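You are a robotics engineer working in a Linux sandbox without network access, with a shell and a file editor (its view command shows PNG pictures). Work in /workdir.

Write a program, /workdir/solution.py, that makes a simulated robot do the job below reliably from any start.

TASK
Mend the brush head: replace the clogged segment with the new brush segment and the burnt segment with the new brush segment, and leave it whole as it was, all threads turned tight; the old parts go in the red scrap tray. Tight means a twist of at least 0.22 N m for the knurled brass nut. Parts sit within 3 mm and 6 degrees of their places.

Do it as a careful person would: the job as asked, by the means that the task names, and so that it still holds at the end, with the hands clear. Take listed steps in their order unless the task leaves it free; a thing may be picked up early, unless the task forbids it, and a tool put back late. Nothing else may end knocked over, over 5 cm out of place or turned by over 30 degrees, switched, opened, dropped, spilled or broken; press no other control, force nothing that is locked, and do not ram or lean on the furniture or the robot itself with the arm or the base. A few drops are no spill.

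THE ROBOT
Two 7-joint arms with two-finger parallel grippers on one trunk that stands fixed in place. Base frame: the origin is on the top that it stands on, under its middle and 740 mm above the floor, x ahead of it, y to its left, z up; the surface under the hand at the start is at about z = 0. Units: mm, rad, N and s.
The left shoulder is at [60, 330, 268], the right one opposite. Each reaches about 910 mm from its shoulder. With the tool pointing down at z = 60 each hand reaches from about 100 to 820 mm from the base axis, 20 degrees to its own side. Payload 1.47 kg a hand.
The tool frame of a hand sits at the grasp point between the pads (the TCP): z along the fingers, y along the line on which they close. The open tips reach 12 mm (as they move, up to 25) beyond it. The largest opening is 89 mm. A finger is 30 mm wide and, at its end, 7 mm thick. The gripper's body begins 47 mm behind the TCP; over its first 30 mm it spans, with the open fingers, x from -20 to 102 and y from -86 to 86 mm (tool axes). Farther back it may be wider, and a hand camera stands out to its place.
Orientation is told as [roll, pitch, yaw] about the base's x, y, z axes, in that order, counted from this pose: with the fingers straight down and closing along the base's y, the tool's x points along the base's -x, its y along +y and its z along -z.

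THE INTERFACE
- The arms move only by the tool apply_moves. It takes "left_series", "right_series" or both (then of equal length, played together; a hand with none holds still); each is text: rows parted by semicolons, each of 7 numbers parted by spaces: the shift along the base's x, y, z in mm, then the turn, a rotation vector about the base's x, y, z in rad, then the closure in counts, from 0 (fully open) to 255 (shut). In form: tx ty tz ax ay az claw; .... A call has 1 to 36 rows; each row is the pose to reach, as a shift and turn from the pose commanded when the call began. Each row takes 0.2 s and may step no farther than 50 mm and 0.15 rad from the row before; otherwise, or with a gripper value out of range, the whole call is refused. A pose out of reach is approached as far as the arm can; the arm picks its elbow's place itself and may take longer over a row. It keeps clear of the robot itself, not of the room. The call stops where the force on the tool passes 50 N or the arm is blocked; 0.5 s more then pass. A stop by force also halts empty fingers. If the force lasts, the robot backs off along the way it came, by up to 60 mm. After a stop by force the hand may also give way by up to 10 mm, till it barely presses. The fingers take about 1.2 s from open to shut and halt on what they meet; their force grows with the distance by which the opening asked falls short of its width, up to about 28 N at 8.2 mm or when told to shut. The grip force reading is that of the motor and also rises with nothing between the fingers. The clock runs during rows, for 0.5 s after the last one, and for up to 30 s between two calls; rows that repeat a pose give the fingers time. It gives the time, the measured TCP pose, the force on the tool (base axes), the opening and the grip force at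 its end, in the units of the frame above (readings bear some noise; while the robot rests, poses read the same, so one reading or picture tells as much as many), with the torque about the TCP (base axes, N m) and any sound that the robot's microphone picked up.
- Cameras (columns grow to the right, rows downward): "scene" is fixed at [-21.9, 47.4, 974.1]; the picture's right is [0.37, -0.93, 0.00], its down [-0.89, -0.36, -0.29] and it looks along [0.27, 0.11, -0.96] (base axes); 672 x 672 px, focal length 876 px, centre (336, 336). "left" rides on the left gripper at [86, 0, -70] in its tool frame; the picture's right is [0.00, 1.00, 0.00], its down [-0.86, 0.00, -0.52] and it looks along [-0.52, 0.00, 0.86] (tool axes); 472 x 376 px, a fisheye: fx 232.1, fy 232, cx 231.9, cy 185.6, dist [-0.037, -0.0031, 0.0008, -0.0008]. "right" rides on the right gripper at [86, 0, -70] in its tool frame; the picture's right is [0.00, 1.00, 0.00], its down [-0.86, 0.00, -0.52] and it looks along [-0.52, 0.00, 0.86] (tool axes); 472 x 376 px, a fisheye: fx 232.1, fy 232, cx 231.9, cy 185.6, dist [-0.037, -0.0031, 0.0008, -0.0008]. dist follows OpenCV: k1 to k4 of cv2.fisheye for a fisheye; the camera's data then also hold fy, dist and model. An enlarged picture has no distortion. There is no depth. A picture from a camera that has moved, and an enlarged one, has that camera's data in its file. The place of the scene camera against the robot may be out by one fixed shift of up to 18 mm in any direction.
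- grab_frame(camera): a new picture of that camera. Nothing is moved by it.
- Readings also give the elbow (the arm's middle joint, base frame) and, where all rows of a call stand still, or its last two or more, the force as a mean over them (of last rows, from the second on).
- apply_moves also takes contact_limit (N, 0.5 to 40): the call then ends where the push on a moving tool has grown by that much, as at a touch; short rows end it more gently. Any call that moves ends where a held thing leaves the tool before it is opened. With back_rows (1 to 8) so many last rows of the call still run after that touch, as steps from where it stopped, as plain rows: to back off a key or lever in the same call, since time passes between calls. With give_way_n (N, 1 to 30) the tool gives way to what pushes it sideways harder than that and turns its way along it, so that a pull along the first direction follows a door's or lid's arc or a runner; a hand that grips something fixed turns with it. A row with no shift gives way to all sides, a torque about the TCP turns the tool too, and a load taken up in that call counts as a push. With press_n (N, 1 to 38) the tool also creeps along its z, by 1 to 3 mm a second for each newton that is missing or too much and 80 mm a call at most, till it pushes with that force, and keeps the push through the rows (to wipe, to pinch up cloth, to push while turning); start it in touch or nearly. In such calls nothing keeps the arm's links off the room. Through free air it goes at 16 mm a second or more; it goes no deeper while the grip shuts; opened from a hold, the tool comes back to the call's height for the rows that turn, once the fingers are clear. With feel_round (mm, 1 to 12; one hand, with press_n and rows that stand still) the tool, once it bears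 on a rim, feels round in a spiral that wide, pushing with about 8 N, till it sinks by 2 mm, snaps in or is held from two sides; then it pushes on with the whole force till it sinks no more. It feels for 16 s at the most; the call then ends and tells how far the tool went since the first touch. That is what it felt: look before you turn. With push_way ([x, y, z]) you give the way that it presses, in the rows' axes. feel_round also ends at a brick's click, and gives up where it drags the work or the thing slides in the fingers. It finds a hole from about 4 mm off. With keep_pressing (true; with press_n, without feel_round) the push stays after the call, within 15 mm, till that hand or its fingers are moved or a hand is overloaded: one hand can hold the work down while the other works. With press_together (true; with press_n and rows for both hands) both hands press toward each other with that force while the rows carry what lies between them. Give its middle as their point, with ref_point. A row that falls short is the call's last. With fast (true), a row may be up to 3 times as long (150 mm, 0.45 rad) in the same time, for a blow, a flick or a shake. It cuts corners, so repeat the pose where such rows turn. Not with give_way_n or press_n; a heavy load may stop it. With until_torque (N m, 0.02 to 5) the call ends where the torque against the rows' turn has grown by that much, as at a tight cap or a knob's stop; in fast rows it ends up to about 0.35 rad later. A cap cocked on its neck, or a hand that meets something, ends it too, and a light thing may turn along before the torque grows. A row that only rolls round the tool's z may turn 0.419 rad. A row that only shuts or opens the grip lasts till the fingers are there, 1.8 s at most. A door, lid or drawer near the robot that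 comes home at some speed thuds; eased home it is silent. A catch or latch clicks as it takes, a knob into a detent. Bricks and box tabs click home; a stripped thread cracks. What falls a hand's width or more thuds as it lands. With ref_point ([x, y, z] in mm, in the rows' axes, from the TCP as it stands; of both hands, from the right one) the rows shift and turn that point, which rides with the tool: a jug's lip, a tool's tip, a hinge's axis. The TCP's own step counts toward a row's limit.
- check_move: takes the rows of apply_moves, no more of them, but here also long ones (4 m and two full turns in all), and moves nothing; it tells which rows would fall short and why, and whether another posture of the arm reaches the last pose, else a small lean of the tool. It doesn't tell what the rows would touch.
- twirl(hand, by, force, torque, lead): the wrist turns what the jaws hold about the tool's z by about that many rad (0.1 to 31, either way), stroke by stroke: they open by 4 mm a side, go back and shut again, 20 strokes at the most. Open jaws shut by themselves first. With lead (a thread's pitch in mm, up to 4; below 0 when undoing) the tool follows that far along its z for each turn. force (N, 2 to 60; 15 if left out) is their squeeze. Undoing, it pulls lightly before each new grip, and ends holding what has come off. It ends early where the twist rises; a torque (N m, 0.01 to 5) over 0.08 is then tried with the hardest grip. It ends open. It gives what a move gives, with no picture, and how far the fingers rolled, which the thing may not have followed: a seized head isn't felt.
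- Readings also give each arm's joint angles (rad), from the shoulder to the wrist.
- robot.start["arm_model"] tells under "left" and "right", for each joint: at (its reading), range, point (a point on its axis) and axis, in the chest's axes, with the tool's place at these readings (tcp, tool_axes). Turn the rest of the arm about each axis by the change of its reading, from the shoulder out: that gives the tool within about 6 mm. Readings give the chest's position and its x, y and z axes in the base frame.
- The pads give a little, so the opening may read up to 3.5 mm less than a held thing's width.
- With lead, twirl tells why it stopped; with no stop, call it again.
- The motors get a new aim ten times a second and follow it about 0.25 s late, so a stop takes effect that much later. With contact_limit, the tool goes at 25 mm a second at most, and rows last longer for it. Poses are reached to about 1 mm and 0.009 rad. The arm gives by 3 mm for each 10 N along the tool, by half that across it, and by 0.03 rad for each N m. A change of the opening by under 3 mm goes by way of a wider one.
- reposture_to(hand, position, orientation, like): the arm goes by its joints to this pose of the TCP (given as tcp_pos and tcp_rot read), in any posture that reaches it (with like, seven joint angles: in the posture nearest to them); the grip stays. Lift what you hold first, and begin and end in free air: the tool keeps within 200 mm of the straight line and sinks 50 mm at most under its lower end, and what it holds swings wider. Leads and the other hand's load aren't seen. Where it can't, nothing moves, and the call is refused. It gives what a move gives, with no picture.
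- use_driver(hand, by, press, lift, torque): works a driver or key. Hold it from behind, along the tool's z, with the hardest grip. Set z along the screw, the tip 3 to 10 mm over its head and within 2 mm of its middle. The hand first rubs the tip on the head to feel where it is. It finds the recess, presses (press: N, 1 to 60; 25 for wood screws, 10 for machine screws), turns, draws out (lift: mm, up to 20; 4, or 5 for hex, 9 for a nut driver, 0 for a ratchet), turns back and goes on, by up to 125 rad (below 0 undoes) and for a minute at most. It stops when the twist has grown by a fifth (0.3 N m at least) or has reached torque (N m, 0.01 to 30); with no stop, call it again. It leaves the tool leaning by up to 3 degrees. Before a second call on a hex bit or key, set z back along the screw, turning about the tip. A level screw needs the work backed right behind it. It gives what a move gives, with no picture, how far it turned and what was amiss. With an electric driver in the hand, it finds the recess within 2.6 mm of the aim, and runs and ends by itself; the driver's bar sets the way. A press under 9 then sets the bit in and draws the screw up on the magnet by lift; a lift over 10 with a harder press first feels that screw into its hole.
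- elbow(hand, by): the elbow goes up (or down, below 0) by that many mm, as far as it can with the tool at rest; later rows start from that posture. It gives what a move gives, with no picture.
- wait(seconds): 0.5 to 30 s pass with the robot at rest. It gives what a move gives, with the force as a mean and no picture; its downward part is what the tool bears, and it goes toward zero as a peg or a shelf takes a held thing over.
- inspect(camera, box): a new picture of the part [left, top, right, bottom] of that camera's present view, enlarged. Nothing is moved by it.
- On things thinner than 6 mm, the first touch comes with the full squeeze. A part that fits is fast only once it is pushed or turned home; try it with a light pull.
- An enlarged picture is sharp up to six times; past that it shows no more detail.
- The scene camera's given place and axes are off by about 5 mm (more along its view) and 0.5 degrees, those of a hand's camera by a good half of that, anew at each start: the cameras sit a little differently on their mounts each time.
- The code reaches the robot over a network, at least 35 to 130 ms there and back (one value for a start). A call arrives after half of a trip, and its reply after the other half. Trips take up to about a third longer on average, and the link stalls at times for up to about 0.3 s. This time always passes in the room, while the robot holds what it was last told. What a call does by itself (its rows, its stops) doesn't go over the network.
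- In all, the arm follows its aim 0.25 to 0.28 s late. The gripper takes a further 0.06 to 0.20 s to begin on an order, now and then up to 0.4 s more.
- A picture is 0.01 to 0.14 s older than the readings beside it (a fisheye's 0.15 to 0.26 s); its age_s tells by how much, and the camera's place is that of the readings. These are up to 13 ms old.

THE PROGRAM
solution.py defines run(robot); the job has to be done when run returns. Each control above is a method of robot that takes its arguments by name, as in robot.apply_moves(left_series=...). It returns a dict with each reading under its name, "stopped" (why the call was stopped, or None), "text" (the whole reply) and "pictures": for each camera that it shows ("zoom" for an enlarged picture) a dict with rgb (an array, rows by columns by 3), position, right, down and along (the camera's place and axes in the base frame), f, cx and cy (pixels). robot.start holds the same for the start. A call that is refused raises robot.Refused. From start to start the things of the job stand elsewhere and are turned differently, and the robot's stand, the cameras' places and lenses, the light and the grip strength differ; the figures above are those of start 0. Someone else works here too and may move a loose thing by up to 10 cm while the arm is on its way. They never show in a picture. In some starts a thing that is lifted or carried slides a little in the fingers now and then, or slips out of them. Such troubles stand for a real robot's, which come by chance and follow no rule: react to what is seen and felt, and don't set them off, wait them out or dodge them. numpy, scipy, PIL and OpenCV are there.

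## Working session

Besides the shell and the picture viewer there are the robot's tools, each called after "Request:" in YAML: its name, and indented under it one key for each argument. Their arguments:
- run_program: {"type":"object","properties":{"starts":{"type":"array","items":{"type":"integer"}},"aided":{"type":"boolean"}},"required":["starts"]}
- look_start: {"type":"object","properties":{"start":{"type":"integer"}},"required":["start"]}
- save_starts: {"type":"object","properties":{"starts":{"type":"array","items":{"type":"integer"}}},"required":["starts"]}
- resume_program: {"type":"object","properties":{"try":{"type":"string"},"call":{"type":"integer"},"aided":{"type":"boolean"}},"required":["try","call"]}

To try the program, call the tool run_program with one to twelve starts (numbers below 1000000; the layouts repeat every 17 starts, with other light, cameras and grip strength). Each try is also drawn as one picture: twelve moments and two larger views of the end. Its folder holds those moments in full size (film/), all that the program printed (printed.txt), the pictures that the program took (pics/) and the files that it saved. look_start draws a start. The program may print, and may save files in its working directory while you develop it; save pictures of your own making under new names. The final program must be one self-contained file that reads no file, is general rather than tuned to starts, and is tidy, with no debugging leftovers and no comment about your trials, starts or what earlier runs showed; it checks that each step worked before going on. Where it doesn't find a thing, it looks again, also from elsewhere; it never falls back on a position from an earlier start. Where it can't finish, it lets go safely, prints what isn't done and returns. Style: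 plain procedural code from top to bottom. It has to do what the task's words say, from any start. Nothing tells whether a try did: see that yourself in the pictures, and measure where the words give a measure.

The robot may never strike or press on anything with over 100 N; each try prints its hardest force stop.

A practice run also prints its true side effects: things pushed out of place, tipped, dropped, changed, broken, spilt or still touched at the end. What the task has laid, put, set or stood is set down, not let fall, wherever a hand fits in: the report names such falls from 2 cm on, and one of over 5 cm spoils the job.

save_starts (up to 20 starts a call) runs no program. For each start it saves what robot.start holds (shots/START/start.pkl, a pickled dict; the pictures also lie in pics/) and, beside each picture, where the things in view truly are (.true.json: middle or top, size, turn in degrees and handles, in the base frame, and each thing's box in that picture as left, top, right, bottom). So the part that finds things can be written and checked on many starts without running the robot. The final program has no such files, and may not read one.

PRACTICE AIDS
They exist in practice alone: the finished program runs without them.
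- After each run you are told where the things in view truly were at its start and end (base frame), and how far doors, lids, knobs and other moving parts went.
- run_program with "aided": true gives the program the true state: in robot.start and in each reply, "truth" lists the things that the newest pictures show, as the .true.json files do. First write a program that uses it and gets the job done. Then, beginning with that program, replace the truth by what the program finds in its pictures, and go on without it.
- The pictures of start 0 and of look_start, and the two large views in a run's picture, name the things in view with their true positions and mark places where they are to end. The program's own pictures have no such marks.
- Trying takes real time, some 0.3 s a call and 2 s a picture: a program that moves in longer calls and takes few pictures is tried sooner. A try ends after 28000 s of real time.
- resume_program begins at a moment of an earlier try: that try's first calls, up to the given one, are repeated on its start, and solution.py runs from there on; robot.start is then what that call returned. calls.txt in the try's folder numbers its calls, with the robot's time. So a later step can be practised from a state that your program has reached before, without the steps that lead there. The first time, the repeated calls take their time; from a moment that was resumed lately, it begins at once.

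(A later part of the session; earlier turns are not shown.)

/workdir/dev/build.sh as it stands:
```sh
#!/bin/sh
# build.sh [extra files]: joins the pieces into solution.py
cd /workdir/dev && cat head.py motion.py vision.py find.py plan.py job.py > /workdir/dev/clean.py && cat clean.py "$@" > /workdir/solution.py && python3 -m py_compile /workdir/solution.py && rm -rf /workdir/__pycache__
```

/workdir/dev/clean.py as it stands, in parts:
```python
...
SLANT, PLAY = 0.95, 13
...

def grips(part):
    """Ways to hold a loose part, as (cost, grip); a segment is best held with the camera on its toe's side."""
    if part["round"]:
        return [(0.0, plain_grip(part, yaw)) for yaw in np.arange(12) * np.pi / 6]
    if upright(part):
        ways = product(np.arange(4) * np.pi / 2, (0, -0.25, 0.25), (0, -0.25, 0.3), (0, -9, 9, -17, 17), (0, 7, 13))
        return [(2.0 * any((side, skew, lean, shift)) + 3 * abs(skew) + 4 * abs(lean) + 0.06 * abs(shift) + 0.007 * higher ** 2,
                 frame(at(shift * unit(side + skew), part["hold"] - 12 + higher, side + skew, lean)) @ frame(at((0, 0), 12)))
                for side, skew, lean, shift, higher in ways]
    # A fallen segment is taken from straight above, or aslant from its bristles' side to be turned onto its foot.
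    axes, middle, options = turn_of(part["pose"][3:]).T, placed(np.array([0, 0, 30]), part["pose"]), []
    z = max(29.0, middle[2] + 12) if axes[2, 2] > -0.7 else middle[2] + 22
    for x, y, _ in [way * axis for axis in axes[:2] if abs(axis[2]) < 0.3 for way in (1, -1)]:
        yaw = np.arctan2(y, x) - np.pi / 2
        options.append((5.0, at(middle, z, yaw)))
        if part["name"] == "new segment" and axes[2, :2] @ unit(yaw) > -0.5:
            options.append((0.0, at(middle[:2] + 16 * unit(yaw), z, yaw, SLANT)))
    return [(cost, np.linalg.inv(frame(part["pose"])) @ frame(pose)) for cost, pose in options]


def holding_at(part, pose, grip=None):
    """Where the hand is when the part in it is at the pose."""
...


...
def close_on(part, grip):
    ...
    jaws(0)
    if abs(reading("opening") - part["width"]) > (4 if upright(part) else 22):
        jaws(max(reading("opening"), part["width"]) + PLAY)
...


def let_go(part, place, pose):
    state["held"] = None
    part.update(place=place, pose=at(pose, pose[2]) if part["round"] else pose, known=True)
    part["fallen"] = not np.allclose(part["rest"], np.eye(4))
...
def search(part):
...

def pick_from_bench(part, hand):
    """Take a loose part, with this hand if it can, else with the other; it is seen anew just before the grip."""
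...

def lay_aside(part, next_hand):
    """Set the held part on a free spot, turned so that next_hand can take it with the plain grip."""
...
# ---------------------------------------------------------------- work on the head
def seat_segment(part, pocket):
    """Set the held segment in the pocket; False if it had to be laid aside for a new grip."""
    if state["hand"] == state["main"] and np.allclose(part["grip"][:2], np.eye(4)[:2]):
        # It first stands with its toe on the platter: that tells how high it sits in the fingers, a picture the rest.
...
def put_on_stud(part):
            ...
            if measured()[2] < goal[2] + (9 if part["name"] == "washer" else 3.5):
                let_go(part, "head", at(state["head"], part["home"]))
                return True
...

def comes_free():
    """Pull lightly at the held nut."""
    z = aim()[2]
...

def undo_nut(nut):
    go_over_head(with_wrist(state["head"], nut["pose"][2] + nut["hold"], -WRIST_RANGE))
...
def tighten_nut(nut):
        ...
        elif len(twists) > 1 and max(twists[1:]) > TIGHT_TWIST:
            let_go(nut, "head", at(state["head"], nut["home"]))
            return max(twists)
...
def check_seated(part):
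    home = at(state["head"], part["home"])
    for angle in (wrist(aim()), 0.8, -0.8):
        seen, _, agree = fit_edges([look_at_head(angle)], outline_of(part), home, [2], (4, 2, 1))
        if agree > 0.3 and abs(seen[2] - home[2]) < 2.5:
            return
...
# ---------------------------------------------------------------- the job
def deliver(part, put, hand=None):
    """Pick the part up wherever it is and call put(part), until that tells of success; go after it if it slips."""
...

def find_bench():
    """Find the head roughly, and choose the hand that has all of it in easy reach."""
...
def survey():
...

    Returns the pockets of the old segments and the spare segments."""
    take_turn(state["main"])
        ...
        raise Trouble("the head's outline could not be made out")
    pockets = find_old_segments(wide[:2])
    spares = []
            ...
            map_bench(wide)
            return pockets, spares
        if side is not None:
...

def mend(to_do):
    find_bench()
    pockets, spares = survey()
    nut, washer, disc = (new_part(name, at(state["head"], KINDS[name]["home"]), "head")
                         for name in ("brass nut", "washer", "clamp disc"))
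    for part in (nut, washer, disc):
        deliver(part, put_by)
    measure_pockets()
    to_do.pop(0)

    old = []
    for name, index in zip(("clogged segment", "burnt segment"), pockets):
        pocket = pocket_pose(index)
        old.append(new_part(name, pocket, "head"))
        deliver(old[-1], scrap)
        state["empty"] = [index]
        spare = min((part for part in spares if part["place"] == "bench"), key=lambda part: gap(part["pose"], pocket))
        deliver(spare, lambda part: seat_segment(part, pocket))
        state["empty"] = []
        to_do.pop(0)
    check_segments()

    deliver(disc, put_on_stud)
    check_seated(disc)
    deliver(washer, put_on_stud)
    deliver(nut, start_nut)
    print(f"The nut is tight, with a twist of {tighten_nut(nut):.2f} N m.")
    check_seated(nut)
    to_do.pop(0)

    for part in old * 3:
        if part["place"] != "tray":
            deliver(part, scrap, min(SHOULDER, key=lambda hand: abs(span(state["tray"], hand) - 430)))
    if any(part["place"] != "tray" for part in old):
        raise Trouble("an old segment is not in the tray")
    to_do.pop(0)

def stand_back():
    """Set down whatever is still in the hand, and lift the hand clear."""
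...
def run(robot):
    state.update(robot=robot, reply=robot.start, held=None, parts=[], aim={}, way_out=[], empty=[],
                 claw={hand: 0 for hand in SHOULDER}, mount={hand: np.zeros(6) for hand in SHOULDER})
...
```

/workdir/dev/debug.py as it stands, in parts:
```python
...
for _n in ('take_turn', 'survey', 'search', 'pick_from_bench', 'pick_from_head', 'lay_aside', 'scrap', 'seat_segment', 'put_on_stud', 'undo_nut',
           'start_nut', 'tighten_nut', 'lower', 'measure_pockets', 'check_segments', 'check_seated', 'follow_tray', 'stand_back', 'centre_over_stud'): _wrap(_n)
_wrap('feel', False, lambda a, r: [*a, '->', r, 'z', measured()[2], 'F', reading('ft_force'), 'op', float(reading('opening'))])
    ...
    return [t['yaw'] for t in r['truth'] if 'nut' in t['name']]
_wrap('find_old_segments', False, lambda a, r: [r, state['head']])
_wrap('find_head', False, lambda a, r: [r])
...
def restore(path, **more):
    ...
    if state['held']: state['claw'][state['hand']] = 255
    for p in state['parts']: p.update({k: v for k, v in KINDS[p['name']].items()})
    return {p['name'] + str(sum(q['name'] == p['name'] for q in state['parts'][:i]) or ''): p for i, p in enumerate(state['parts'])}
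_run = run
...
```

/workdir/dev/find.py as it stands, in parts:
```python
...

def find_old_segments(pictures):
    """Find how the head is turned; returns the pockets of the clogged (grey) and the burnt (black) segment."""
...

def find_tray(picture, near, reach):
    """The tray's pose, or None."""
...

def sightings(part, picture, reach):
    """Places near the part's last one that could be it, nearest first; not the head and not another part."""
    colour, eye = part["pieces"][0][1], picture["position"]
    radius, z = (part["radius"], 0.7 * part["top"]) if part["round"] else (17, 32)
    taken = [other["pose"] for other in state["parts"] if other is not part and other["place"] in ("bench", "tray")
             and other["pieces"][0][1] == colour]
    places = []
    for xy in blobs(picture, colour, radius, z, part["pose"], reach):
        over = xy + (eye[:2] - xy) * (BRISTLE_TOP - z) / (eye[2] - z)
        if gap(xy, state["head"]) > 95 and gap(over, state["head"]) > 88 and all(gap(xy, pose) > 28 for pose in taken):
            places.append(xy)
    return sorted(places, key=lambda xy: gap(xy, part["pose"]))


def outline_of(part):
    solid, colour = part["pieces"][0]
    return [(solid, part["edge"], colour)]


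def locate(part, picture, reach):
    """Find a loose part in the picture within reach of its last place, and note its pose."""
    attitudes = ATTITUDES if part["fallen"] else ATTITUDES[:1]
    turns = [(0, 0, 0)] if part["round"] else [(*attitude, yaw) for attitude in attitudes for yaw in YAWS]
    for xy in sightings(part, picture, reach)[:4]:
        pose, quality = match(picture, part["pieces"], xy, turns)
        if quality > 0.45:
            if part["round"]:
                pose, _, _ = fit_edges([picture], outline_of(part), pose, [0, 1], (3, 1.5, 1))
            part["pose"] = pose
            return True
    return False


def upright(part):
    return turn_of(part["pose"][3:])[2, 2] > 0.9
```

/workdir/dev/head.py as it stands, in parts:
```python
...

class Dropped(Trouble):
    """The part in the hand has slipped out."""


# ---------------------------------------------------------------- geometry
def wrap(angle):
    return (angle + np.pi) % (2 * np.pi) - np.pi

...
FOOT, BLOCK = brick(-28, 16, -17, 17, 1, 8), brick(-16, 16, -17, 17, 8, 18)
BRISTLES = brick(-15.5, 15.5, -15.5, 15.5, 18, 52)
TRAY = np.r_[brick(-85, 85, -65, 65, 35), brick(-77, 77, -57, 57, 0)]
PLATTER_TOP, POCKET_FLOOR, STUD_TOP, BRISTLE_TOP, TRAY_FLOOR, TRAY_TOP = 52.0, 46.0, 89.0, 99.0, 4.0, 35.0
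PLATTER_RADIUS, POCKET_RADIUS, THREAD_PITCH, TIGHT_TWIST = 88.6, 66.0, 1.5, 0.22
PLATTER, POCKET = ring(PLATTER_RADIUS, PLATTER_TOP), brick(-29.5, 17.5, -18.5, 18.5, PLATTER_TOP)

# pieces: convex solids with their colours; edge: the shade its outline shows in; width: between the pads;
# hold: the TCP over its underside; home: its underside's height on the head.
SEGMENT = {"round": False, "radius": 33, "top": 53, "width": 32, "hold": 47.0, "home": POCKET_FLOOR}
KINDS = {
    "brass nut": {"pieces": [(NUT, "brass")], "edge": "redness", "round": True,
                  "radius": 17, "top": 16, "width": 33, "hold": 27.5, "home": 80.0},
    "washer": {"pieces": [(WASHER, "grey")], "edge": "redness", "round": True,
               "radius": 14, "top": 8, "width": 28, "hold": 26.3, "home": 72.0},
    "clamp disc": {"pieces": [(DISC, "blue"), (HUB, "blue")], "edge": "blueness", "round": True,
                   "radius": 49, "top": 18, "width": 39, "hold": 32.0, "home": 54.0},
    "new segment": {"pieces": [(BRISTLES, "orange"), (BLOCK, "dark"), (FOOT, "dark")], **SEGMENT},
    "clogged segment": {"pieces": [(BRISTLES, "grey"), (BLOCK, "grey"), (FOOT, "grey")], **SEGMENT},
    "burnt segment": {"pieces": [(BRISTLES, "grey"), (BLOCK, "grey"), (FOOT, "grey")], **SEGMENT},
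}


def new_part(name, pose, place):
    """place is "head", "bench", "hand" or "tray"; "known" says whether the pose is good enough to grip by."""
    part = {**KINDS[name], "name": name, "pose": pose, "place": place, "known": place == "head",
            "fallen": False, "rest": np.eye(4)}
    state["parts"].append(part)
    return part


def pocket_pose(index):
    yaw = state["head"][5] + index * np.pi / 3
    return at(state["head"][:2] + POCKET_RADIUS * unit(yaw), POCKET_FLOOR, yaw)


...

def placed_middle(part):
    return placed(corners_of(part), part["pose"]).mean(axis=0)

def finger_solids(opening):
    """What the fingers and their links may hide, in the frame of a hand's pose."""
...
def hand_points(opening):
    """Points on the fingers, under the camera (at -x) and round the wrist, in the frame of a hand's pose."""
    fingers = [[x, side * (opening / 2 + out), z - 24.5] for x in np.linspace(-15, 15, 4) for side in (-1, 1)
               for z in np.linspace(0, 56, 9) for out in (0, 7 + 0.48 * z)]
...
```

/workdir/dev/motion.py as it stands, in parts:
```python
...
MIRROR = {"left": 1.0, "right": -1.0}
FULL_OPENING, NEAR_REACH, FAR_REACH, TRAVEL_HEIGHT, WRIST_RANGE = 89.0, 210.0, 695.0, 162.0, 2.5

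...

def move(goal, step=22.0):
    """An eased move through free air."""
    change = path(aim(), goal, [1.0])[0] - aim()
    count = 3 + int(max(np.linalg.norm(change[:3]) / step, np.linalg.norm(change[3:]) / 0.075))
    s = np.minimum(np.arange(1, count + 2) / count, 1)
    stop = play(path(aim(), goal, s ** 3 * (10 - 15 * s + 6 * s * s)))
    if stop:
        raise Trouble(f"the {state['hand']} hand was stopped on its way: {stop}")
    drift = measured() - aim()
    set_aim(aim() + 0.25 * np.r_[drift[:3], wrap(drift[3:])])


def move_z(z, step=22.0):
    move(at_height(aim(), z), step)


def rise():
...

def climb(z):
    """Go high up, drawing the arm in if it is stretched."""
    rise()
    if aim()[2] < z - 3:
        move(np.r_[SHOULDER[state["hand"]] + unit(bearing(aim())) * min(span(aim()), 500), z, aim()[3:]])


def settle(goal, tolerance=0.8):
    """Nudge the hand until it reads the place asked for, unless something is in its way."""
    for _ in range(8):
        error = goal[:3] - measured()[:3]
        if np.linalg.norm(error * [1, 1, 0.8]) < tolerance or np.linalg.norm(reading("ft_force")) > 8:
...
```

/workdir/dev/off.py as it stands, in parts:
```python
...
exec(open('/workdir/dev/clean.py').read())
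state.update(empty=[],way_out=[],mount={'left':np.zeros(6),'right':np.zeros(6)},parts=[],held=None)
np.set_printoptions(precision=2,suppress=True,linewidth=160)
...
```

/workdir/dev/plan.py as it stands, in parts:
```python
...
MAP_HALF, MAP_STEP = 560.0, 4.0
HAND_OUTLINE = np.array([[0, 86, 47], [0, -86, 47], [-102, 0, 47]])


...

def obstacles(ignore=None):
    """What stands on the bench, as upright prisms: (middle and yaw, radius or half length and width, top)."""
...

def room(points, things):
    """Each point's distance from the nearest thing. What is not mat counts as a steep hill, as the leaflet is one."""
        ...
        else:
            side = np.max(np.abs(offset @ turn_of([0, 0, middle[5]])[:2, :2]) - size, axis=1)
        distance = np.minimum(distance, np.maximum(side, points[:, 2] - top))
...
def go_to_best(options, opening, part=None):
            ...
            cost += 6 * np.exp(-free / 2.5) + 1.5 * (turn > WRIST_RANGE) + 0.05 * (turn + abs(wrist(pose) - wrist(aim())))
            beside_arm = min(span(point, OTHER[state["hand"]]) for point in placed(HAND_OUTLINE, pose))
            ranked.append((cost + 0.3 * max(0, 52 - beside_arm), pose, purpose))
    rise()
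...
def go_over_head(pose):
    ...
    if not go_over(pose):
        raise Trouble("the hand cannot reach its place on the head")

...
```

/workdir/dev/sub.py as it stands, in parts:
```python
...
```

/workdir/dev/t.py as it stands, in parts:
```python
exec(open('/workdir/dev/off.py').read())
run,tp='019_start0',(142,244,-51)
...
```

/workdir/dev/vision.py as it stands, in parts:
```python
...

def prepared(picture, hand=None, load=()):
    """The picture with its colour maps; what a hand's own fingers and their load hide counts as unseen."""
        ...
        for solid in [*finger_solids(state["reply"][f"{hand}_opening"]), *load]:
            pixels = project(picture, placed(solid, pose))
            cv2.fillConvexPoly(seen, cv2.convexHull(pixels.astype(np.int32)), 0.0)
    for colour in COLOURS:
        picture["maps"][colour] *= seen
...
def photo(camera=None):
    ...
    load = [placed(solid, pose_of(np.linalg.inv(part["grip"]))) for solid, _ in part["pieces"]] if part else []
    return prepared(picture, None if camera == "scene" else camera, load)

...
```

View /workdir/pics/a.png

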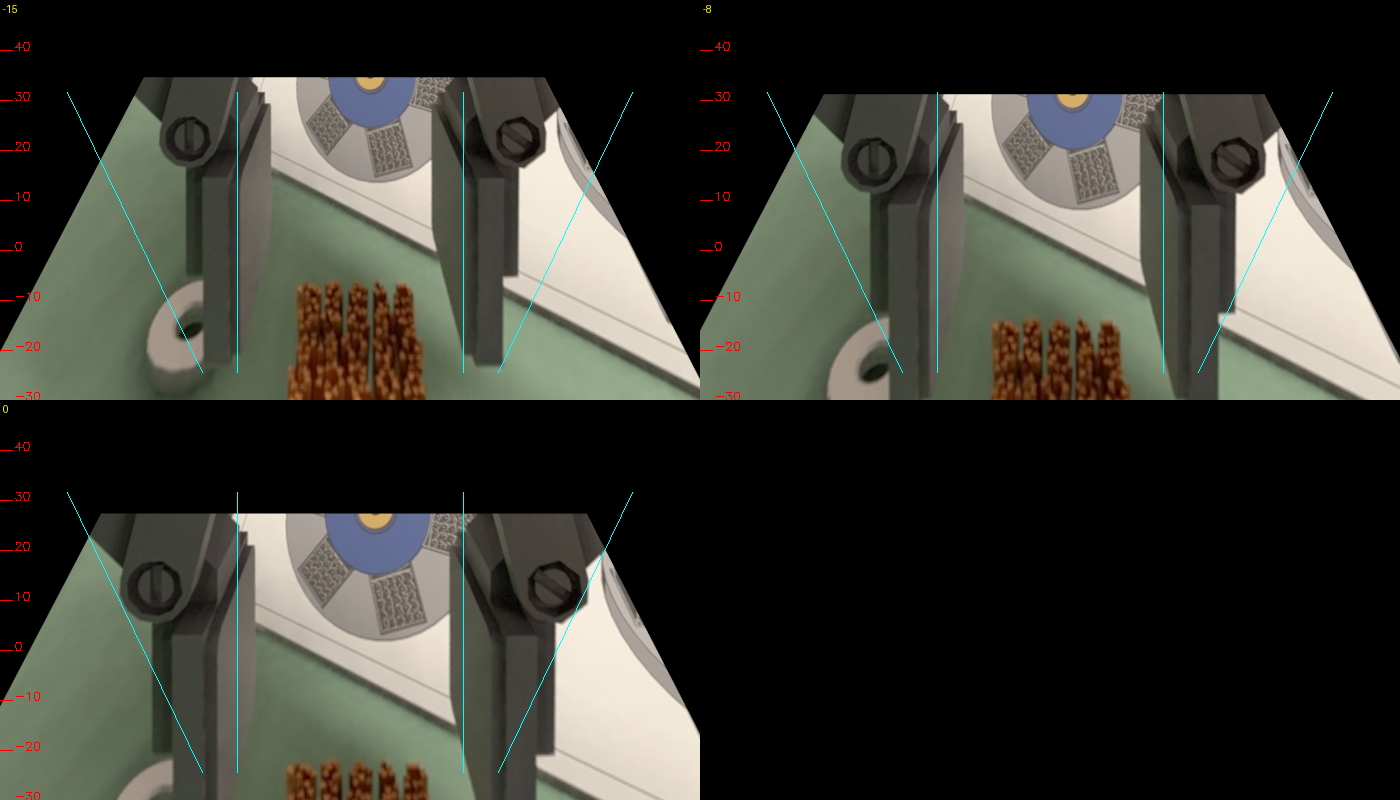

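```bash
cd /workdir/dev && mkdir -p bak1 && cp *.py bak1/ && python3 - <<'E'
from sub import *
# ---------------- head.py
sub('head.py','''class Dropped(Trouble):
    """The part in the hand has slipped out."""
''','''class Dropped(Trouble):
    """The part at work has slipped out of the hand, or is not where it was let go."""


class OutOfReach(Trouble):
    """The arm cannot get there from its present posture."""
''')
sub('head.py','''BRISTLES = brick(-15.5, 15.5, -15.5, 15.5, 18, 52)
''','''BRISTLES, WORN_BRISTLES = brick(-15.5, 15.5, -15.5, 15.5, 18, 52), brick(-14, 14, -15.5, 15.5, 18, 49)
''')
sub('head.py','''PLATTER, POCKET = ring(PLATTER_RADIUS, PLATTER_TOP), brick(-29.5, 17.5, -18.5, 18.5, PLATTER_TOP)
''','''PLATTER, STUD = ring(PLATTER_RADIUS, PLATTER_TOP), ring(6, PLATTER_TOP, STUD_TOP)
POCKET = brick(-29.5, 17.5, -18.5, 18.5, PLATTER_TOP)
''')
between('head.py','SEGMENT = {','def pocket_pose','''SEGMENT = {"round": False, "radius": 33, "top": 53, "width": 32, "hold": 47.0, "home": POCKET_FLOOR}
WORN = {"pieces": [(WORN_BRISTLES, "grey"), (BLOCK, "grey"), (FOOT, "grey")], "worn": True, **SEGMENT}
KINDS = {
    "brass nut": {"pieces": [(NUT, "brass")], "edge": "redness", "round": True,
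                  "radius": 17, "top": 16, "width": 33, "hold": 27.5, "home": 80.0},
    "washer": {"pieces": [(WASHER, "grey")], "edge": "redness", "round": True,
               "radius": 14, "top": 8, "width": 28, "hold": 26.3, "home": 72.0},
    "clamp disc": {"pieces": [(DISC, "blue"), (HUB, "blue")], "edge": "blueness", "round": True,
                   "radius": 49, "top": 18, "width": 39, "hold": 32.0, "home": 54.0},
    "good segment": {"pieces": [(BRISTLES, "orange"), (BLOCK, "dark"), (FOOT, "dark")], **SEGMENT},
    "clogged segment": WORN,
    "burnt segment": WORN,
}


def new_part(name, pose, place):
    """place is "head" (in its seat), "astray" (loose on the head), "bench", "hand" or "tray".

    "known" says whether the pose is good enough to grip by, "fallen" whether it may lie any way up."""
    part = {"worn": False, **KINDS[name], "name": name, "pose": pose, "seat": pose if place == "head" else None,
            "place": place, "known": place == "head", "fallen": False, "rest": np.eye(4)}
    state["parts"].append(part)
    return part


''')
between('head.py','def placed_middle','def finger_solids','''def upright(part):
    return turn_of(part["pose"][3:])[2, 2] > 0.9


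''')
between('head.py','    fingers = [[x, side','    camera = ','''    backs = {6: (7.5, 15, 21, 32), 15: (7.5, 7.5, 12, 32)}
    fingers = [[x, side * (opening / 2 + out), z] for x in (-15, -6, 6, 15) for side in (-1, 1)
               for z in np.linspace(-24.5, 31.5, 9) for out in (0, np.interp(z, (-24.5, -14, 14, 31), backs[abs(x)]))]
''')
# ---------------- motion.py
sub('motion.py','89.0, 210.0, 695.0','89.0, 205.0, 695.0')
between('motion.py','def move(goal','def move_z','''def move(goal, step=22.0):
    """An eased move through free air."""
    for _ in range(2):
        change = path(aim(), goal, [1.0])[0] - aim()
        count = 3 + int(max(np.linalg.norm(change[:3]) / step, np.linalg.norm(change[3:]) / 0.075))
        s = np.minimum(np.arange(1, count + 2) / count, 1)
        stop = play(path(aim(), goal, s ** 3 * (10 - 15 * s + 6 * s * s)))
        if stop is None:
            drift = measured() - aim()
            return set_aim(aim() + 0.25 * np.r_[drift[:3], wrap(drift[3:])])
        if stop != "out of reach":
            raise Trouble(f"the {state['hand']} hand was stopped on its way: {stop}")
    raise OutOfReach(f"the {state['hand']} hand cannot reach where it has to go")


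''')
between('motion.py','def climb(z)','def settle','''def climb(z):
    """Go high up, drawing the arm in if it is stretched or has the other one over it."""
    rise()
    if aim()[2] < z - 3:
        far, near = (np.r_[SHOULDER[state["hand"]] + unit(bearing(aim())) * min(span(aim()), radius), z, aim()[3:]]
                     for radius in (500, 300))
        for waypoint in [far] if reachable([far]) else [at_height(near, aim()[2]), near]:
            move(waypoint)


''')
# ---------------- vision.py
sub('vision.py','''def prepared(picture, hand=None, load=()):''','''def paint(image, picture, solid, value):
    cv2.fillConvexPoly(image, cv2.convexHull(project(picture, solid).astype(np.int32)), float(value))


def prepared(picture, hand=None, load=()):''')
sub('vision.py','''            pixels = project(picture, placed(solid, pose))
            cv2.fillConvexPoly(seen, cv2.convexHull(pixels.astype(np.int32)), 0.0)
''','''            paint(seen, picture, placed(solid, pose), 0)
''')
# ---------------- find.py
between('find.py','def find_old_segments','def find_tray','''def name_segments(pictures):
    """Find how the head is turned; returns what each pocket holds (clogged bristles are grey, burnt ones black)."""
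    yaws = np.arange(120) * np.pi / 60
    orange = sum(bristle_tops(picture, "orange", yaws) for picture in pictures)
    state["head"][5] = np.angle(np.sum(orange * np.exp(6j * yaws))) / 6
    yaws = state["head"][5] + np.arange(6) * np.pi / 3
    orange, value = (np.mean([bristle_tops(picture, name, yaws) for picture in pictures], axis=0)
                     for name in ("orange", "value"))
    worn = sorted(np.flatnonzero(orange < 0.3), key=lambda index: value[index])
    if len(worn) != 2:
        raise Trouble(f"{len(worn)} worn segments were seen on the head instead of two")
    names = dict(zip(worn, ("burnt segment", "clogged segment")))
    return [names.get(index, "good segment") for index in range(6)]


''')
between('find.py','def sightings',None,'''def sightings(part, picture, reach):
    """Places near the part's last one that could be it, nearest first; not the head and not another part."""
    colour, eye = part["pieces"][0][1], picture["position"]
    radius, z = (part["radius"], 0.7 * part["top"]) if part["round"] else (17, 32)
    taken = [other["pose"] for other in state["parts"] if other is not part and other["place"] in ("bench", "tray")
             and (other["pieces"][0][1] == colour or colour == "grey" and not other["round"])]
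    places = []
    for xy in blobs(picture, colour, radius, z, part["pose"], reach):
        over = xy + (eye[:2] - xy) * (BRISTLE_TOP - z) / (eye[2] - z)
        if gap(xy, state["head"]) > 95 and gap(over, state["head"]) > 88 and all(gap(xy, pose) > 28 for pose in taken):
            places.append(xy)
    return sorted(places, key=lambda xy: gap(xy, part["pose"]))


def outline_of(part):
    solid, colour = part["pieces"][0]
    return [(solid, part["edge"], colour)]


def turns_of(part):
    """The ways in which a loose part may lie."""
    if part["round"]:
        return [(0, 0, 0)] + [(np.pi / 2, 0, yaw) for yaw in YAWS[:24] if part["fallen"] and part["radius"] < 20]
    return [(*attitude, yaw) for attitude in (ATTITUDES if part["fallen"] else ATTITUDES[:1]) for yaw in YAWS]


def locate(part, picture, reach):
    """Find a loose part in the picture within reach of its last place, and note its pose."""
    disc = state["clamp"][-1]
    for xy in sightings(part, picture, reach)[:4]:
        pose, quality = match(picture, part["pieces"], xy, turns_of(part))
        if quality > 0.45:
            if part is not disc and disc["place"] == "bench" and gap(pose, disc["pose"]) < disc["radius"]:
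                pose[2] += DISC[:, 2].max()
            if part["round"]:
                pose, _, _ = fit_edges([picture], outline_of(part), pose, [0, 1], (4, 2, 1))
            elif part["worn"] and not any(pose[3:5]):
                # All of one colour, it hardly shows toe from heel, so it keeps the way round that it had.
                pose[5] = part["pose"][5] + wrap(2 * (pose[5] - part["pose"][5])) / 2
            part["pose"] = pose
            return True
    return False


def strange(part, picture):
    """Where the picture shows the part's colour although the head without it has another there."""
    colour = "dark" if part["worn"] else part["pieces"][0][1]
    alike = ("grey", "dark") if colour in ("grey", "dark") else (colour,)
    solids = [(placed(solid, other["pose"]), shade) for other in state["parts"] if other["place"] == "head"
              for solid, shade in other["pieces"]] + [(placed(STUD, state["head"]), "grey")]
    expected = np.zeros_like(picture["maps"]["seen"])
    paint(expected, picture, placed(PLATTER, state["head"]), colour == "grey")
    for solid, shade in sorted(solids, key=lambda piece: piece[0][:, 2].max()):
        paint(expected, picture, solid, shade in alike)
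    return picture["maps"][colour] * (1 - cv2.dilate(expected, np.ones((5, 5))))


def find_on_head(part, pictures):
    """The middle of a part that lies on the head, from where pictures from three sides agree on it; or None."""
    views, step = [strange(part, picture) for picture in pictures], 2.0
    radius = 0.9 * part["radius"] if part["round"] else 16
    points, scores = [], []
    for z in np.arange(PLATTER_TOP + 3, BRISTLE_TOP + 30, step):
        planes = [plan_view(picture, state["head"], z, 140, step) for picture in pictures]
        shades = np.sort([sample(view, pixels) for view, (_, pixels) in zip(views, planes)], axis=0)
        near = np.linalg.norm(planes[0][0] - state["head"][:2], axis=2) < PLATTER_RADIUS
        scores.append(disc_mean(0.3 * shades[0] + 0.7 * shades[1], radius / step)[near])
        points.append(np.c_[planes[0][0][near], np.full(near.sum(), z)])
    points, scores = np.concatenate(points), np.concatenate(scores)
    best = (scores > 0.93 * scores.max()) & (np.linalg.norm(points - points[scores.argmax()], axis=1) < 40)
    return points[best].mean(axis=0) if scores.max() > 0.4 else None
''')
# ---------------- plan.py
sub('plan.py','''HAND_OUTLINE = np.array([[0, 86, 47], [0, -86, 47], [-102, 0, 47]])
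''','''# Points of the hand, and how far each has to stay from the other arm's axis.
HAND_OUTLINE = np.array([[0, 86, 47], [0, -86, 47], [-102, 0, 47], [0, 0, 47], [0, 0, 270]])
ARM_MARGINS = np.array([52, 52, 52, 123, 123])
''')
between('plan.py','def obstacles','def room','''def prism(solid, pose, is_round):
    """An upright prism round the solid: its middle and yaw, its radius or half length and width, and its top."""
    corners = placed(solid, np.r_[0, 0, 0, pose[3:5], 0])
    low, high = corners.min(axis=0), corners.max(axis=0)
    middle = placed((low + high) / 2, at(pose, 0, pose[5]))
    return at(middle, 0, pose[5]), (high - low)[:1 if is_round else 2] / 2, pose[2] + high[2]


def obstacles(ignore=None):
    """What stands on the bench, as prisms."""
    walls = [brick(-85, 85, y, y + 8, TRAY_TOP) for y in (-65, 57)] + [brick(x, x + 8, -65, 65, TRAY_TOP) for x in (-85, 77)]
    return ([prism(solid, state["head"], True) for solid in (PLATTER, STUD)]
            + [prism(solid, state["tray"], False) for solid in walls]
            + [prism(solid, part["pose"], part["round"] and upright(part)) for part in state["parts"]
               if part is not ignore and part["place"] != "hand" for solid, _ in part["pieces"]])


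''')
sub('plan.py','''offset @ turn_of([0, 0, middle[5]])[:2, :2]) - size''','''offset @ np.c_[unit(middle[5]), unit(middle[5] + np.pi / 2)]) - size''')
sub('plan.py','''            beside_arm = min(span(point, OTHER[state["hand"]]) for point in placed(HAND_OUTLINE, pose))
            ranked.append((cost + 0.3 * max(0, 52 - beside_arm), pose, purpose))''','''            beside_arm = [span(point, OTHER[state["hand"]]) for point in placed(HAND_OUTLINE, pose)]
            ranked.append((cost + 0.6 * max(0, *(ARM_MARGINS - beside_arm)), pose, purpose))''')
sub('plan.py','''raise Trouble("the hand cannot reach its place on the head")''','''raise OutOfReach("the hand cannot reach its place on the head")''')
E
```

```text
(no output)
```

```bash
cd /workdir/dev && python3 - <<'E'
from sub import *
between('job.py','def grips(part)','def holding_at','''def grips(part):
    """Ways to hold a part, as (cost, grip); a segment is best held with the camera on its toe's side."""
    if upright(part) and part["round"]:
        return [(0.0, plain_grip(part, yaw)) for yaw in np.arange(12) * np.pi / 6]
    if upright(part):
        ways = product(np.arange(4) * np.pi / 2, (0, -0.12, -0.25, 0.15, 0.3), (0, -8, 8, -15, 15), (0, 7, 14))
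        return [(2.0 * any((side, lean, shift)) + 4 * abs(lean) + 0.06 * abs(shift) + 0.007 * higher ** 2,
                 frame(at(shift * unit(side), part["hold"] - 12 + higher, side, lean)) @ frame(at((0, 0), 12)))
                for side, lean, shift, higher in ways]
    # A fallen part is taken from straight above, or aslant from its top's side to be turned upright.
    axes, middle = turn_of(part["pose"][3:]).T, placed(np.array([0, 0, 0.56 * part["top"]]), part["pose"])
    z, options = max(29.0, middle[2] + 12) if axes[2, 2] > -0.7 else middle[2] + 22, []
    for x, y, _ in [way * axis for axis in axes[:2] if abs(axis[2]) < 0.3 for way in (1, -1)]:
        yaw = np.arctan2(y, x) - np.pi / 2
        options.append((5.0, at(middle, z, yaw)))
        if not part["worn"] and (part["round"] or axes[2, :2] @ unit(yaw) > -0.5):
            options.append((0.0, at(middle[:2] + 16 * unit(yaw), z, yaw, SLANT)))
    return [(cost, np.linalg.inv(frame(part["pose"])) @ frame(pose)) for cost, pose in options]


''')
sub('job.py','''    if abs(reading("opening") - part["width"]) > (4 if upright(part) else 22):''',
'''    if abs(reading("opening") - part["width"]) > (4 if upright(part) and part["place"] != "astray" else 22):''')
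between('job.py','def pick_from_bench','def lay_aside','''def go_to_grip(part, spoilt):
    """Go over the part and open the jaws as far as there is room; returns the grip, or None if there is none."""
    least = part["width"] + (7 if upright(part) else 20)
    options = [(cost + 3 * sum(np.allclose(grip, bad) for bad in spoilt), holding_at(part, part["pose"], grip), grip)
               for cost, grip in grips(part)]
    pose, grip = go_to_best(options, least, part)
    if pose is not None:
        jaws(least + np.clip(2 * clearance(pose, least, obstacles(part)), 0, 6))
    return grip


def take(part, grip):
    """Go straight down round the part and shut the fingers; True if it is between them."""
    goal = holding_at(part, part["pose"], grip)
    if feel(goal[2] + 0.5, 5.0, 8) and measured()[2] > goal[2] + 3:
        return False
    settle(goal, 0.6)
    return close_on(part, grip)


def pick_from_bench(part, hand):
    """Take a loose part, with this hand if it can, else with the other; it is seen anew just before the grip."""
    spoilt, hands = [], [hand, OTHER[hand], hand]
    for _ in range(10):
        if state["hand"] != hands[0]:
            take_turn(hands[0])
        part["known"] = part["known"] or search(part)
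        grip = go_to_grip(part, spoilt) if part["known"] else None
        if grip is None:
            hands.pop(0)
            if hands:
                continue
            break
        move_z(90)
        planned = holding_at(part, part["pose"], grip)
        part["known"] = locate(part, close_up(part["pose"][:3] + [0, 0, part["top"] / 2], 85), 70)
        goal = holding_at(part, part["pose"], grip)
        if part["known"] and gap(goal, planned) < 10 and np.abs(wrap(goal[3:] - planned[3:])).max() < 0.3:
            move(at_height(goal, 90))
            if take(part, grip):
                return
            spoilt.append(grip)
            part["known"] = False
    raise Trouble(f"the {part['name']} could not be {'picked up' if part['known'] else 'found'}")


def pick_from_head(part):
    spoilt = []
    for _ in range(3):
        grip = go_to_grip(part, spoilt)
        if grip is None:
            raise OutOfReach(f"the hand cannot get at the {part['name']}")
        move_z(BRISTLE_TOP + 30)
        if take(part, grip):
            return
        spoilt.append(grip)
    raise Dropped(f"the {part['name']} could not be gripped in its seat")


def comes_free():
    """Pull lightly at what is in the jaws."""
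    z = aim()[2]
    if feel(z + 5, 6.0):
        move_z(z)
        return False
    return True


def pick_astray(part):
    """Take a part that lies anyhow on the head; the fingers go down round its middle as far as they get."""
    middle, tried = part["pose"][:3] + part["pieces"][0][0].mean(axis=0), []
    opening = part["width"] + (16 if part["round"] else 30)
    for _ in range(3):
        options = [(up / 8 + sum(3 * np.cos(yaw - bad) ** 2 for bad in tried), at(middle, middle[2] + 25 + up, yaw), None)
                   for yaw in np.arange(12) * np.pi / 6 for up in (0, 8)]
        pose, _ = go_to_best(options, opening, part)
        if pose is None:
            break
        jaws(opening)
        if feel(pose[2] - 12, 4.0, 30):
            play([aim() + [0, 0, 1.5, 0, 0, 0]])
        if close_on(part, np.linalg.inv(frame(part["pose"])) @ frame(measured())):
            if comes_free():
                return
            state["held"], part["place"] = None, "astray"
            jaws(opening)
        tried.append(pose[5])
    raise Dropped(f"the {part['name']} could not be taken off the head")


def lower(part, pose, place):
    """Set the held part down gently at the pose; False if it meets something on the way."""
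    goal = holding_at(part, pose)
    move_z(goal[2] + 68)
    feel(goal[2] - 25, 4.0, 41)
    if measured()[2] > goal[2] + 16:
        rise()
        return False
    let_go(part, place, pose)
    return True


''')
between('job.py','def comes_free():\n    """Pull lightly at the held nut','def undo_nut','')
sub('job.py','''def seat_segment(part, pocket):
    """Set the held segment in the pocket; False if it had to be laid aside for a new grip."""
''','''def seat_segment(part):
    """Set the held segment in its pocket; False if it had to be laid aside for a new grip."""
    pocket = part["seat"]
''')
sub('job.py','''let_go(part, "head", at(state["head"], part["home"]))''','''let_go(part, "head", part["seat"])''')
sub('job.py','''let_go(nut, "head", at(state["head"], nut["home"]))''','''let_go(nut, "head", nut["seat"])''')
sub('job.py','''    home = at(state["head"], part["home"])
    for angle in (wrist(aim()), 0.8, -0.8):
        seen, _, agree = fit_edges([look_at_head(angle)], outline_of(part), home, [2], (4, 2, 1))
        if agree > 0.3 and abs(seen[2] - home[2]) < 2.5:''','''    for angle in (wrist(aim()), 0.8, -0.8):
        seen, _, agree = fit_edges([look_at_head(angle)], outline_of(part), part["seat"], [2], (4, 2, 1))
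        if agree > 0.3 and abs(seen[2] - part["home"]) < 2.5:''')
between('job.py','def deliver(','def find_bench','''def go_after(part):
    """Let the fingers go from a part that has got away, and see whether it lies on the head."""
    state["held"] = None
    part.update(place="bench", known=False, fallen=True, pose=at(measured(), 0))
    pause(1.0)
    jaws(max(reading("opening"), part["width"] + PLAY))
    if gap(part["pose"], state["head"]) < 190:
        if state["hand"] != state["main"]:
            take_turn(state["main"])
        middle = find_on_head(part, [look_at_head(angle, 185) for angle in (2.1, 0.0, -2.1)])
        if middle is not None:
            pose = at(middle, middle[2] - part["pieces"][0][0][:, 2].mean())
            if part["seat"] is not None and gap(pose, part["seat"]) < 7 and pose[2] < part["home"] + 13:
                part.update(place="head", pose=at_height(part["seat"], STUD_TOP - 1 if part is state["clamp"][0] else part["home"]))
            else:
                part.update(place="astray", pose=pose)


def lies_on_disc(part):
    """Whether the nut or the washer lies between hub and segments, where no finger gets at it."""
    return (part["place"] == "astray" and state["clamp"][-1]["place"] == "head"
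            and gap(part["pose"], state["head"]) < 58 and part["pose"][2] < 76)


def deliver(part, put, hand=None):
    """Pick the part up wherever it is and call put(part), until that tells of success; go after it if it slips."""
    for _ in range(10):
        try:
            if part["place"] in ("head", "astray") and state["hand"] != state["main"]:
                take_turn(state["main"])
            if lies_on_disc(part):
                take_off_clamp()
                part.update(place="bench", pose=state["clamp"][-1]["pose"].copy())
                put = put_by
            if part["place"] == "astray":
                pick_astray(part)
                put_by(part)
                part.update(known=False, fallen=True)
            if part["place"] == "head":
                (undo_nut if part is state["clamp"][0] else pick_from_head)(part)
            elif part["place"] == "bench":
                pick_from_bench(part, hand or state["main"])
            if put(part):
                return
        except Dropped as trouble:
            print(f"Looking again, as {trouble}.")
            go_after(part)
        except OutOfReach as trouble:
            print(f"Taking up a new posture, as {trouble}.")
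            if part["place"] != "hand":
                state["held"] = None
                jaws(max(reading("opening"), part["width"] + PLAY))
            take_turn(state["hand"])
    raise Trouble(f"the {part['name']} did not get to its place")


def put_by(part):
    return lay_aside(part, state["main"])


def take_off_clamp():
    for part in state["clamp"]:
        if part["place"] == "head":
            deliver(part, put_by)


def put_back_clamp():
    """Disc, washer and nut go back in that order; those that have to come off again meanwhile go back anew."""
    for _ in range(10):
        part = [part for part in state["clamp"] if part["place"] != "head"][-1]
        deliver(part, start_nut if part is state["clamp"][0] else put_on_stud)
        if part["place"] == "head" and part is state["clamp"][0]:
            return
        if part["place"] == "head" and part is state["clamp"][-1]:
            check_seated(part)
    raise Trouble("disc, washer and nut did not all get back on the stud")


def throw_out(part, hand=None):
    """Get a worn segment off the head and, if that can be done now, into the tray."""
    try:
        deliver(part, scrap, hand)
    except Trouble as trouble:
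        if part["place"] != "bench":
            raise
        print(f"Going on, although {trouble}.")


''')
sub('job.py','''    Returns the pockets of the old segments and the spare segments."""''','''    Returns what the pockets hold, and the spare segments."""''')
sub('job.py','pockets = find_old_segments(wide[:2])','names = name_segments(wide)')
sub('job.py','return pockets, spares','return names, spares')
sub('job.py','"new segment"','"good segment"',3)
between('job.py','def mend(','def stand_back','''def mend(to_do):
    find_bench()
    names, spares = survey()
    segments = [new_part(name, pocket_pose(index), "head") for index, name in enumerate(names)]
    state["clamp"] = [new_part(name, at(state["head"], KINDS[name]["home"]), "head")
                      for name in ("brass nut", "washer", "clamp disc")]
    take_off_clamp()
    measure_pockets()
    for index, part in enumerate(segments):
        part.update(pose=pocket_pose(index), seat=pocket_pose(index))
    to_do.pop(0)

    worn = [segments[names.index(name)] for name in ("clogged segment", "burnt segment")]
    for part in worn:
        throw_out(part)
        spare = min((other for other in spares if other["place"] == "bench"), key=lambda other: gap(other["pose"], part["seat"]))
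        spare["seat"], part["seat"] = part["seat"], None
        deliver(spare, seat_segment)
        to_do.pop(0)
    check_segments()

    put_back_clamp()
    print(f"The nut is tight, with a twist of {tighten_nut(state['clamp'][0]):.2f} N m.")
    check_seated(state["clamp"][0])
    to_do.pop(0)

    for part in worn * 2:
        if part["place"] != "tray":
            throw_out(part, min(SHOULDER, key=lambda hand: abs(span(state["tray"], hand) - 430)))
    if any(part["place"] != "tray" for part in worn):
        raise Trouble("an old segment is not in the tray")
    to_do.pop(0)


''')
sub('job.py',' way_out=[], empty=[],',' way_out=[],')
sub('head.py','''"pose": pose, "seat": pose if place == "head" else None,''','''"pose": pose, "seat": pose.copy() if place == "head" else None,''')
sub('job.py','pose=at(pose, pose[2]) if part["round"] else pose, known=True)','pose=at(pose, pose[2]) if part["round"] else pose.copy(), known=True)')
sub('debug.py',"'stand_back', 'centre_over_stud')","'stand_back', 'centre_over_stud', 'go_after', 'pick_astray')")
sub('debug.py',"_wrap('find_old_segments', False, lambda a, r: [r, state['head']])","_wrap('name_segments', False, lambda a, r: [r, state['head']])\n_wrap('find_on_head', False, lambda a, r: [a[0], r, _truth(a[0]['name'], np.r_[r, 0, 0, 0]) if r is not None else [(t['name'], t['centre']) for t in _D['truth'] or [] if a[0]['name'].split()[-1] in t['name']]])")
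sub('debug.py',"""    for p in state['parts']: p.update({k: v for k, v in KINDS[p['name']].items()})\n""","")
E
grep -n "placed_middle\|empty\|new segment" head.py motion.py vision.py find.py plan.py job.py; ./build.sh debug.py; python3 -m pyflakes clean.py 2>&1 | head
cat > /tmp/a.py <<'E'
exec(open('/workdir/dev/off.py').read())
d=pickle.load(open(glob.glob(R+'022_start34/s011*')[0],'rb'))
state.update(head=d['head'],tray=d['tray'],hand='right',map_centre=d['head'][:2],margin=np.full((281,281),200.),aim={'right':at((181,181),170,-4.19)})
for i in range(6):
    if i!=2: new_part('good segment',pocket_pose(i),'head')
part=new_part('good segment',at((146,239.5),0,-0.89),'bench'); things=obstacles(part); out=[]; t=time.time()
for (cost,g),w in zip(grips(part),product(range(4), (0, -0.12, -0.25, 0.15, 0.3), (0, -8, 8, -15, 15), (0, 7, 14))):
    pose=holding_at(part,part['pose'],g); free=clearance(pose,39,things); b=[span(p,'left') for p in placed(HAND_OUTLINE,pose)]
    out.append((cost+6*np.exp(-free/2.5)+0.6*max(0,*(ARM_MARGINS-b)),w,round(free,1),np.round(b)))
print(time.time()-t)
for o in sorted(out,key=lambda o:o[0])[:14]: print(o)
E
python3 /tmp/a.py
```

```text
python3.13: No module named pyflakes
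0.18088054656982422
(np.float64(8.30718403161384), (2, 0, 8, 7), np.float64(3.0), array([139., 151., 219., 117., 117.]))
(np.float64(8.327803924102051), (2, -0.12, 8, 14), np.float64(1.0), array([145., 156., 225., 124., 151.]))
(np.float64(8.328173070624498), (2, 0, 8, 14), np.float64(5.0), array([139., 151., 219., 117., 117.]))
(np.float64(8.557706690538016), (3, 0.3, 15, 0), np.float64(15.8), array([212.,  45., 145., 126., 153.]))
(np.float64(8.900706690538016), (3, 0.3, 15, 7), np.float64(15.8), array([212.,  45., 145., 126., 153.]))
(np.float64(9.176773175646085), (1, -0.25, -15, 0), np.float64(16.2), array([ 43., 211., 172., 126., 145.]))
(np.float64(9.47944746231135), (2, 0, 0, 14), np.float64(-0.0), array([146., 157., 227., 125., 125.]))
(np.float64(9.519773175646087), (1, -0.25, -15, 7), np.float64(16.2), array([ 43., 211., 172., 126., 145.]))
(np.float64(9.929706690538016), (3, 0.3, 15, 14), np.float64(15.8), array([212.,  45., 145., 126., 153.]))
(np.float64(10.128001310296069), (3, 0.3, 8, 0), np.float64(9.4), array([211.,  41., 149., 125., 149.]))
(np.float64(10.167717799206272), (3, 0.15, 15, 0), np.float64(15.6), array([211.,  41., 152., 125., 133.]))
(np.float64(10.192955990917653), (2, -0.12, 0, 14), np.float64(-0.1), array([152., 163., 233., 132., 159.]))
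(np.float64(10.396921890111976), (1, -0.12, -15, 0), np.float64(14.0), array([ 40., 211., 168., 125., 130.]))
(np.float64(10.47100131029607), (3, 0.3, 8, 7), np.float64(9.4), array([211.,  41., 149., 125., 149.]))
```

```bash
cd /workdir/dev && cat > drops.py <<'E'
# ---- dev only: lets go of parts in mid-air to exercise the recovery
import os, re
_m = re.search(r'start(\d+)', os.getcwd()); _S = int(_m[1]) if _m else None
# (put function, part, radius from the head's middle, angle from pocket 0 or 'seat'/'bench', pitch)
PLANS = eval(open('/workdir/dev/plans.txt').read())
_plan = list(PLANS.get(_S, []))
def _dropper(name):
    f = globals()[name]
    def g(part, *a):
        for item in _plan:
            if item[0] == name and item[1] in part['name']:
                _plan.remove(item); _, _, r, where, pitch = item; rise()
                if where == 'seat': xy = part['seat'][:2] + r * unit(part['seat'][5] + 1.0); yaw = part['seat'][5] if not part['round'] else aim()[5]
                elif where == 'bench': xy = free_spots(KINDS['clamp disc'], (state['hand'],))[0][1]; yaw = aim()[5]
                elif where == 'tray': xy = state['tray'][:2]; yaw = aim()[5]
                else: xy = state['head'][:2] + r * unit(state['head'][5] + where); yaw = aim()[5]
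                move(at(xy, 162, yaw, pitch)); log('FORCED DROP', item, aim())
                state['held'] = None; jaws(part['pinch'] + 12); move(at(xy, 175, yaw))
                raise Dropped('dev drop')
        return f(part, *a)
    g.__name__ = name; globals()[name] = g
for _n in ('put_by', 'scrap', 'put_on_stud', 'start_nut', 'seat_segment'): _dropper(_n)
print('cwd', os.getcwd(), 'plan', len(_plan))
E
cat > plans.txt <<'E'
{35: [('put_by','nut',0,'seat',0),('put_by','washer',1,'seat',0),('put_by','disc',0,'seat',0),('scrap','clogged',1,'seat',0),('seat_segment','good',3,'seat',0)],
 36: [('put_by','nut',32,0.52,0),('put_by','washer',35,3.0,0),('put_on_stud','disc',20,1.0,0)],
 39: [('put_by','nut',66,1.047,0),('put_by','washer',66,3.14,0),('put_by','disc',8,2.0,0),('scrap','burnt',15,2.0,0)],
 42: [('put_by','nut',0,'bench',0.7),('put_by','washer',0,'bench',0.9),('scrap','clogged',0,'bench',0.5),('seat_segment','good',0,'bench',0.5)],
 43: [('put_on_stud','washer',7,1.0,0),('start_nut','nut',14,2.0,0),('scrap','burnt',0,'tray',0.3)],
 44: [('seat_segment','good',25,2.0,0),('scrap','burnt',60,1.3,0),('put_on_stud','disc',0,'bench',0.3)],
 47: [('seat_segment','good',14,'seat',0),('scrap','burnt',9,'seat',0),('put_on_stud','washer',0,'bench',0),('start_nut','nut',0,'bench',0)],
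 50: [('seat_segment','good',0,'bench',-0.6),('put_by','disc',55,2.0,0),('put_by','washer',20,2.0,0)]}
E
./build.sh debug.py drops.py
```

```text
(no output)
```

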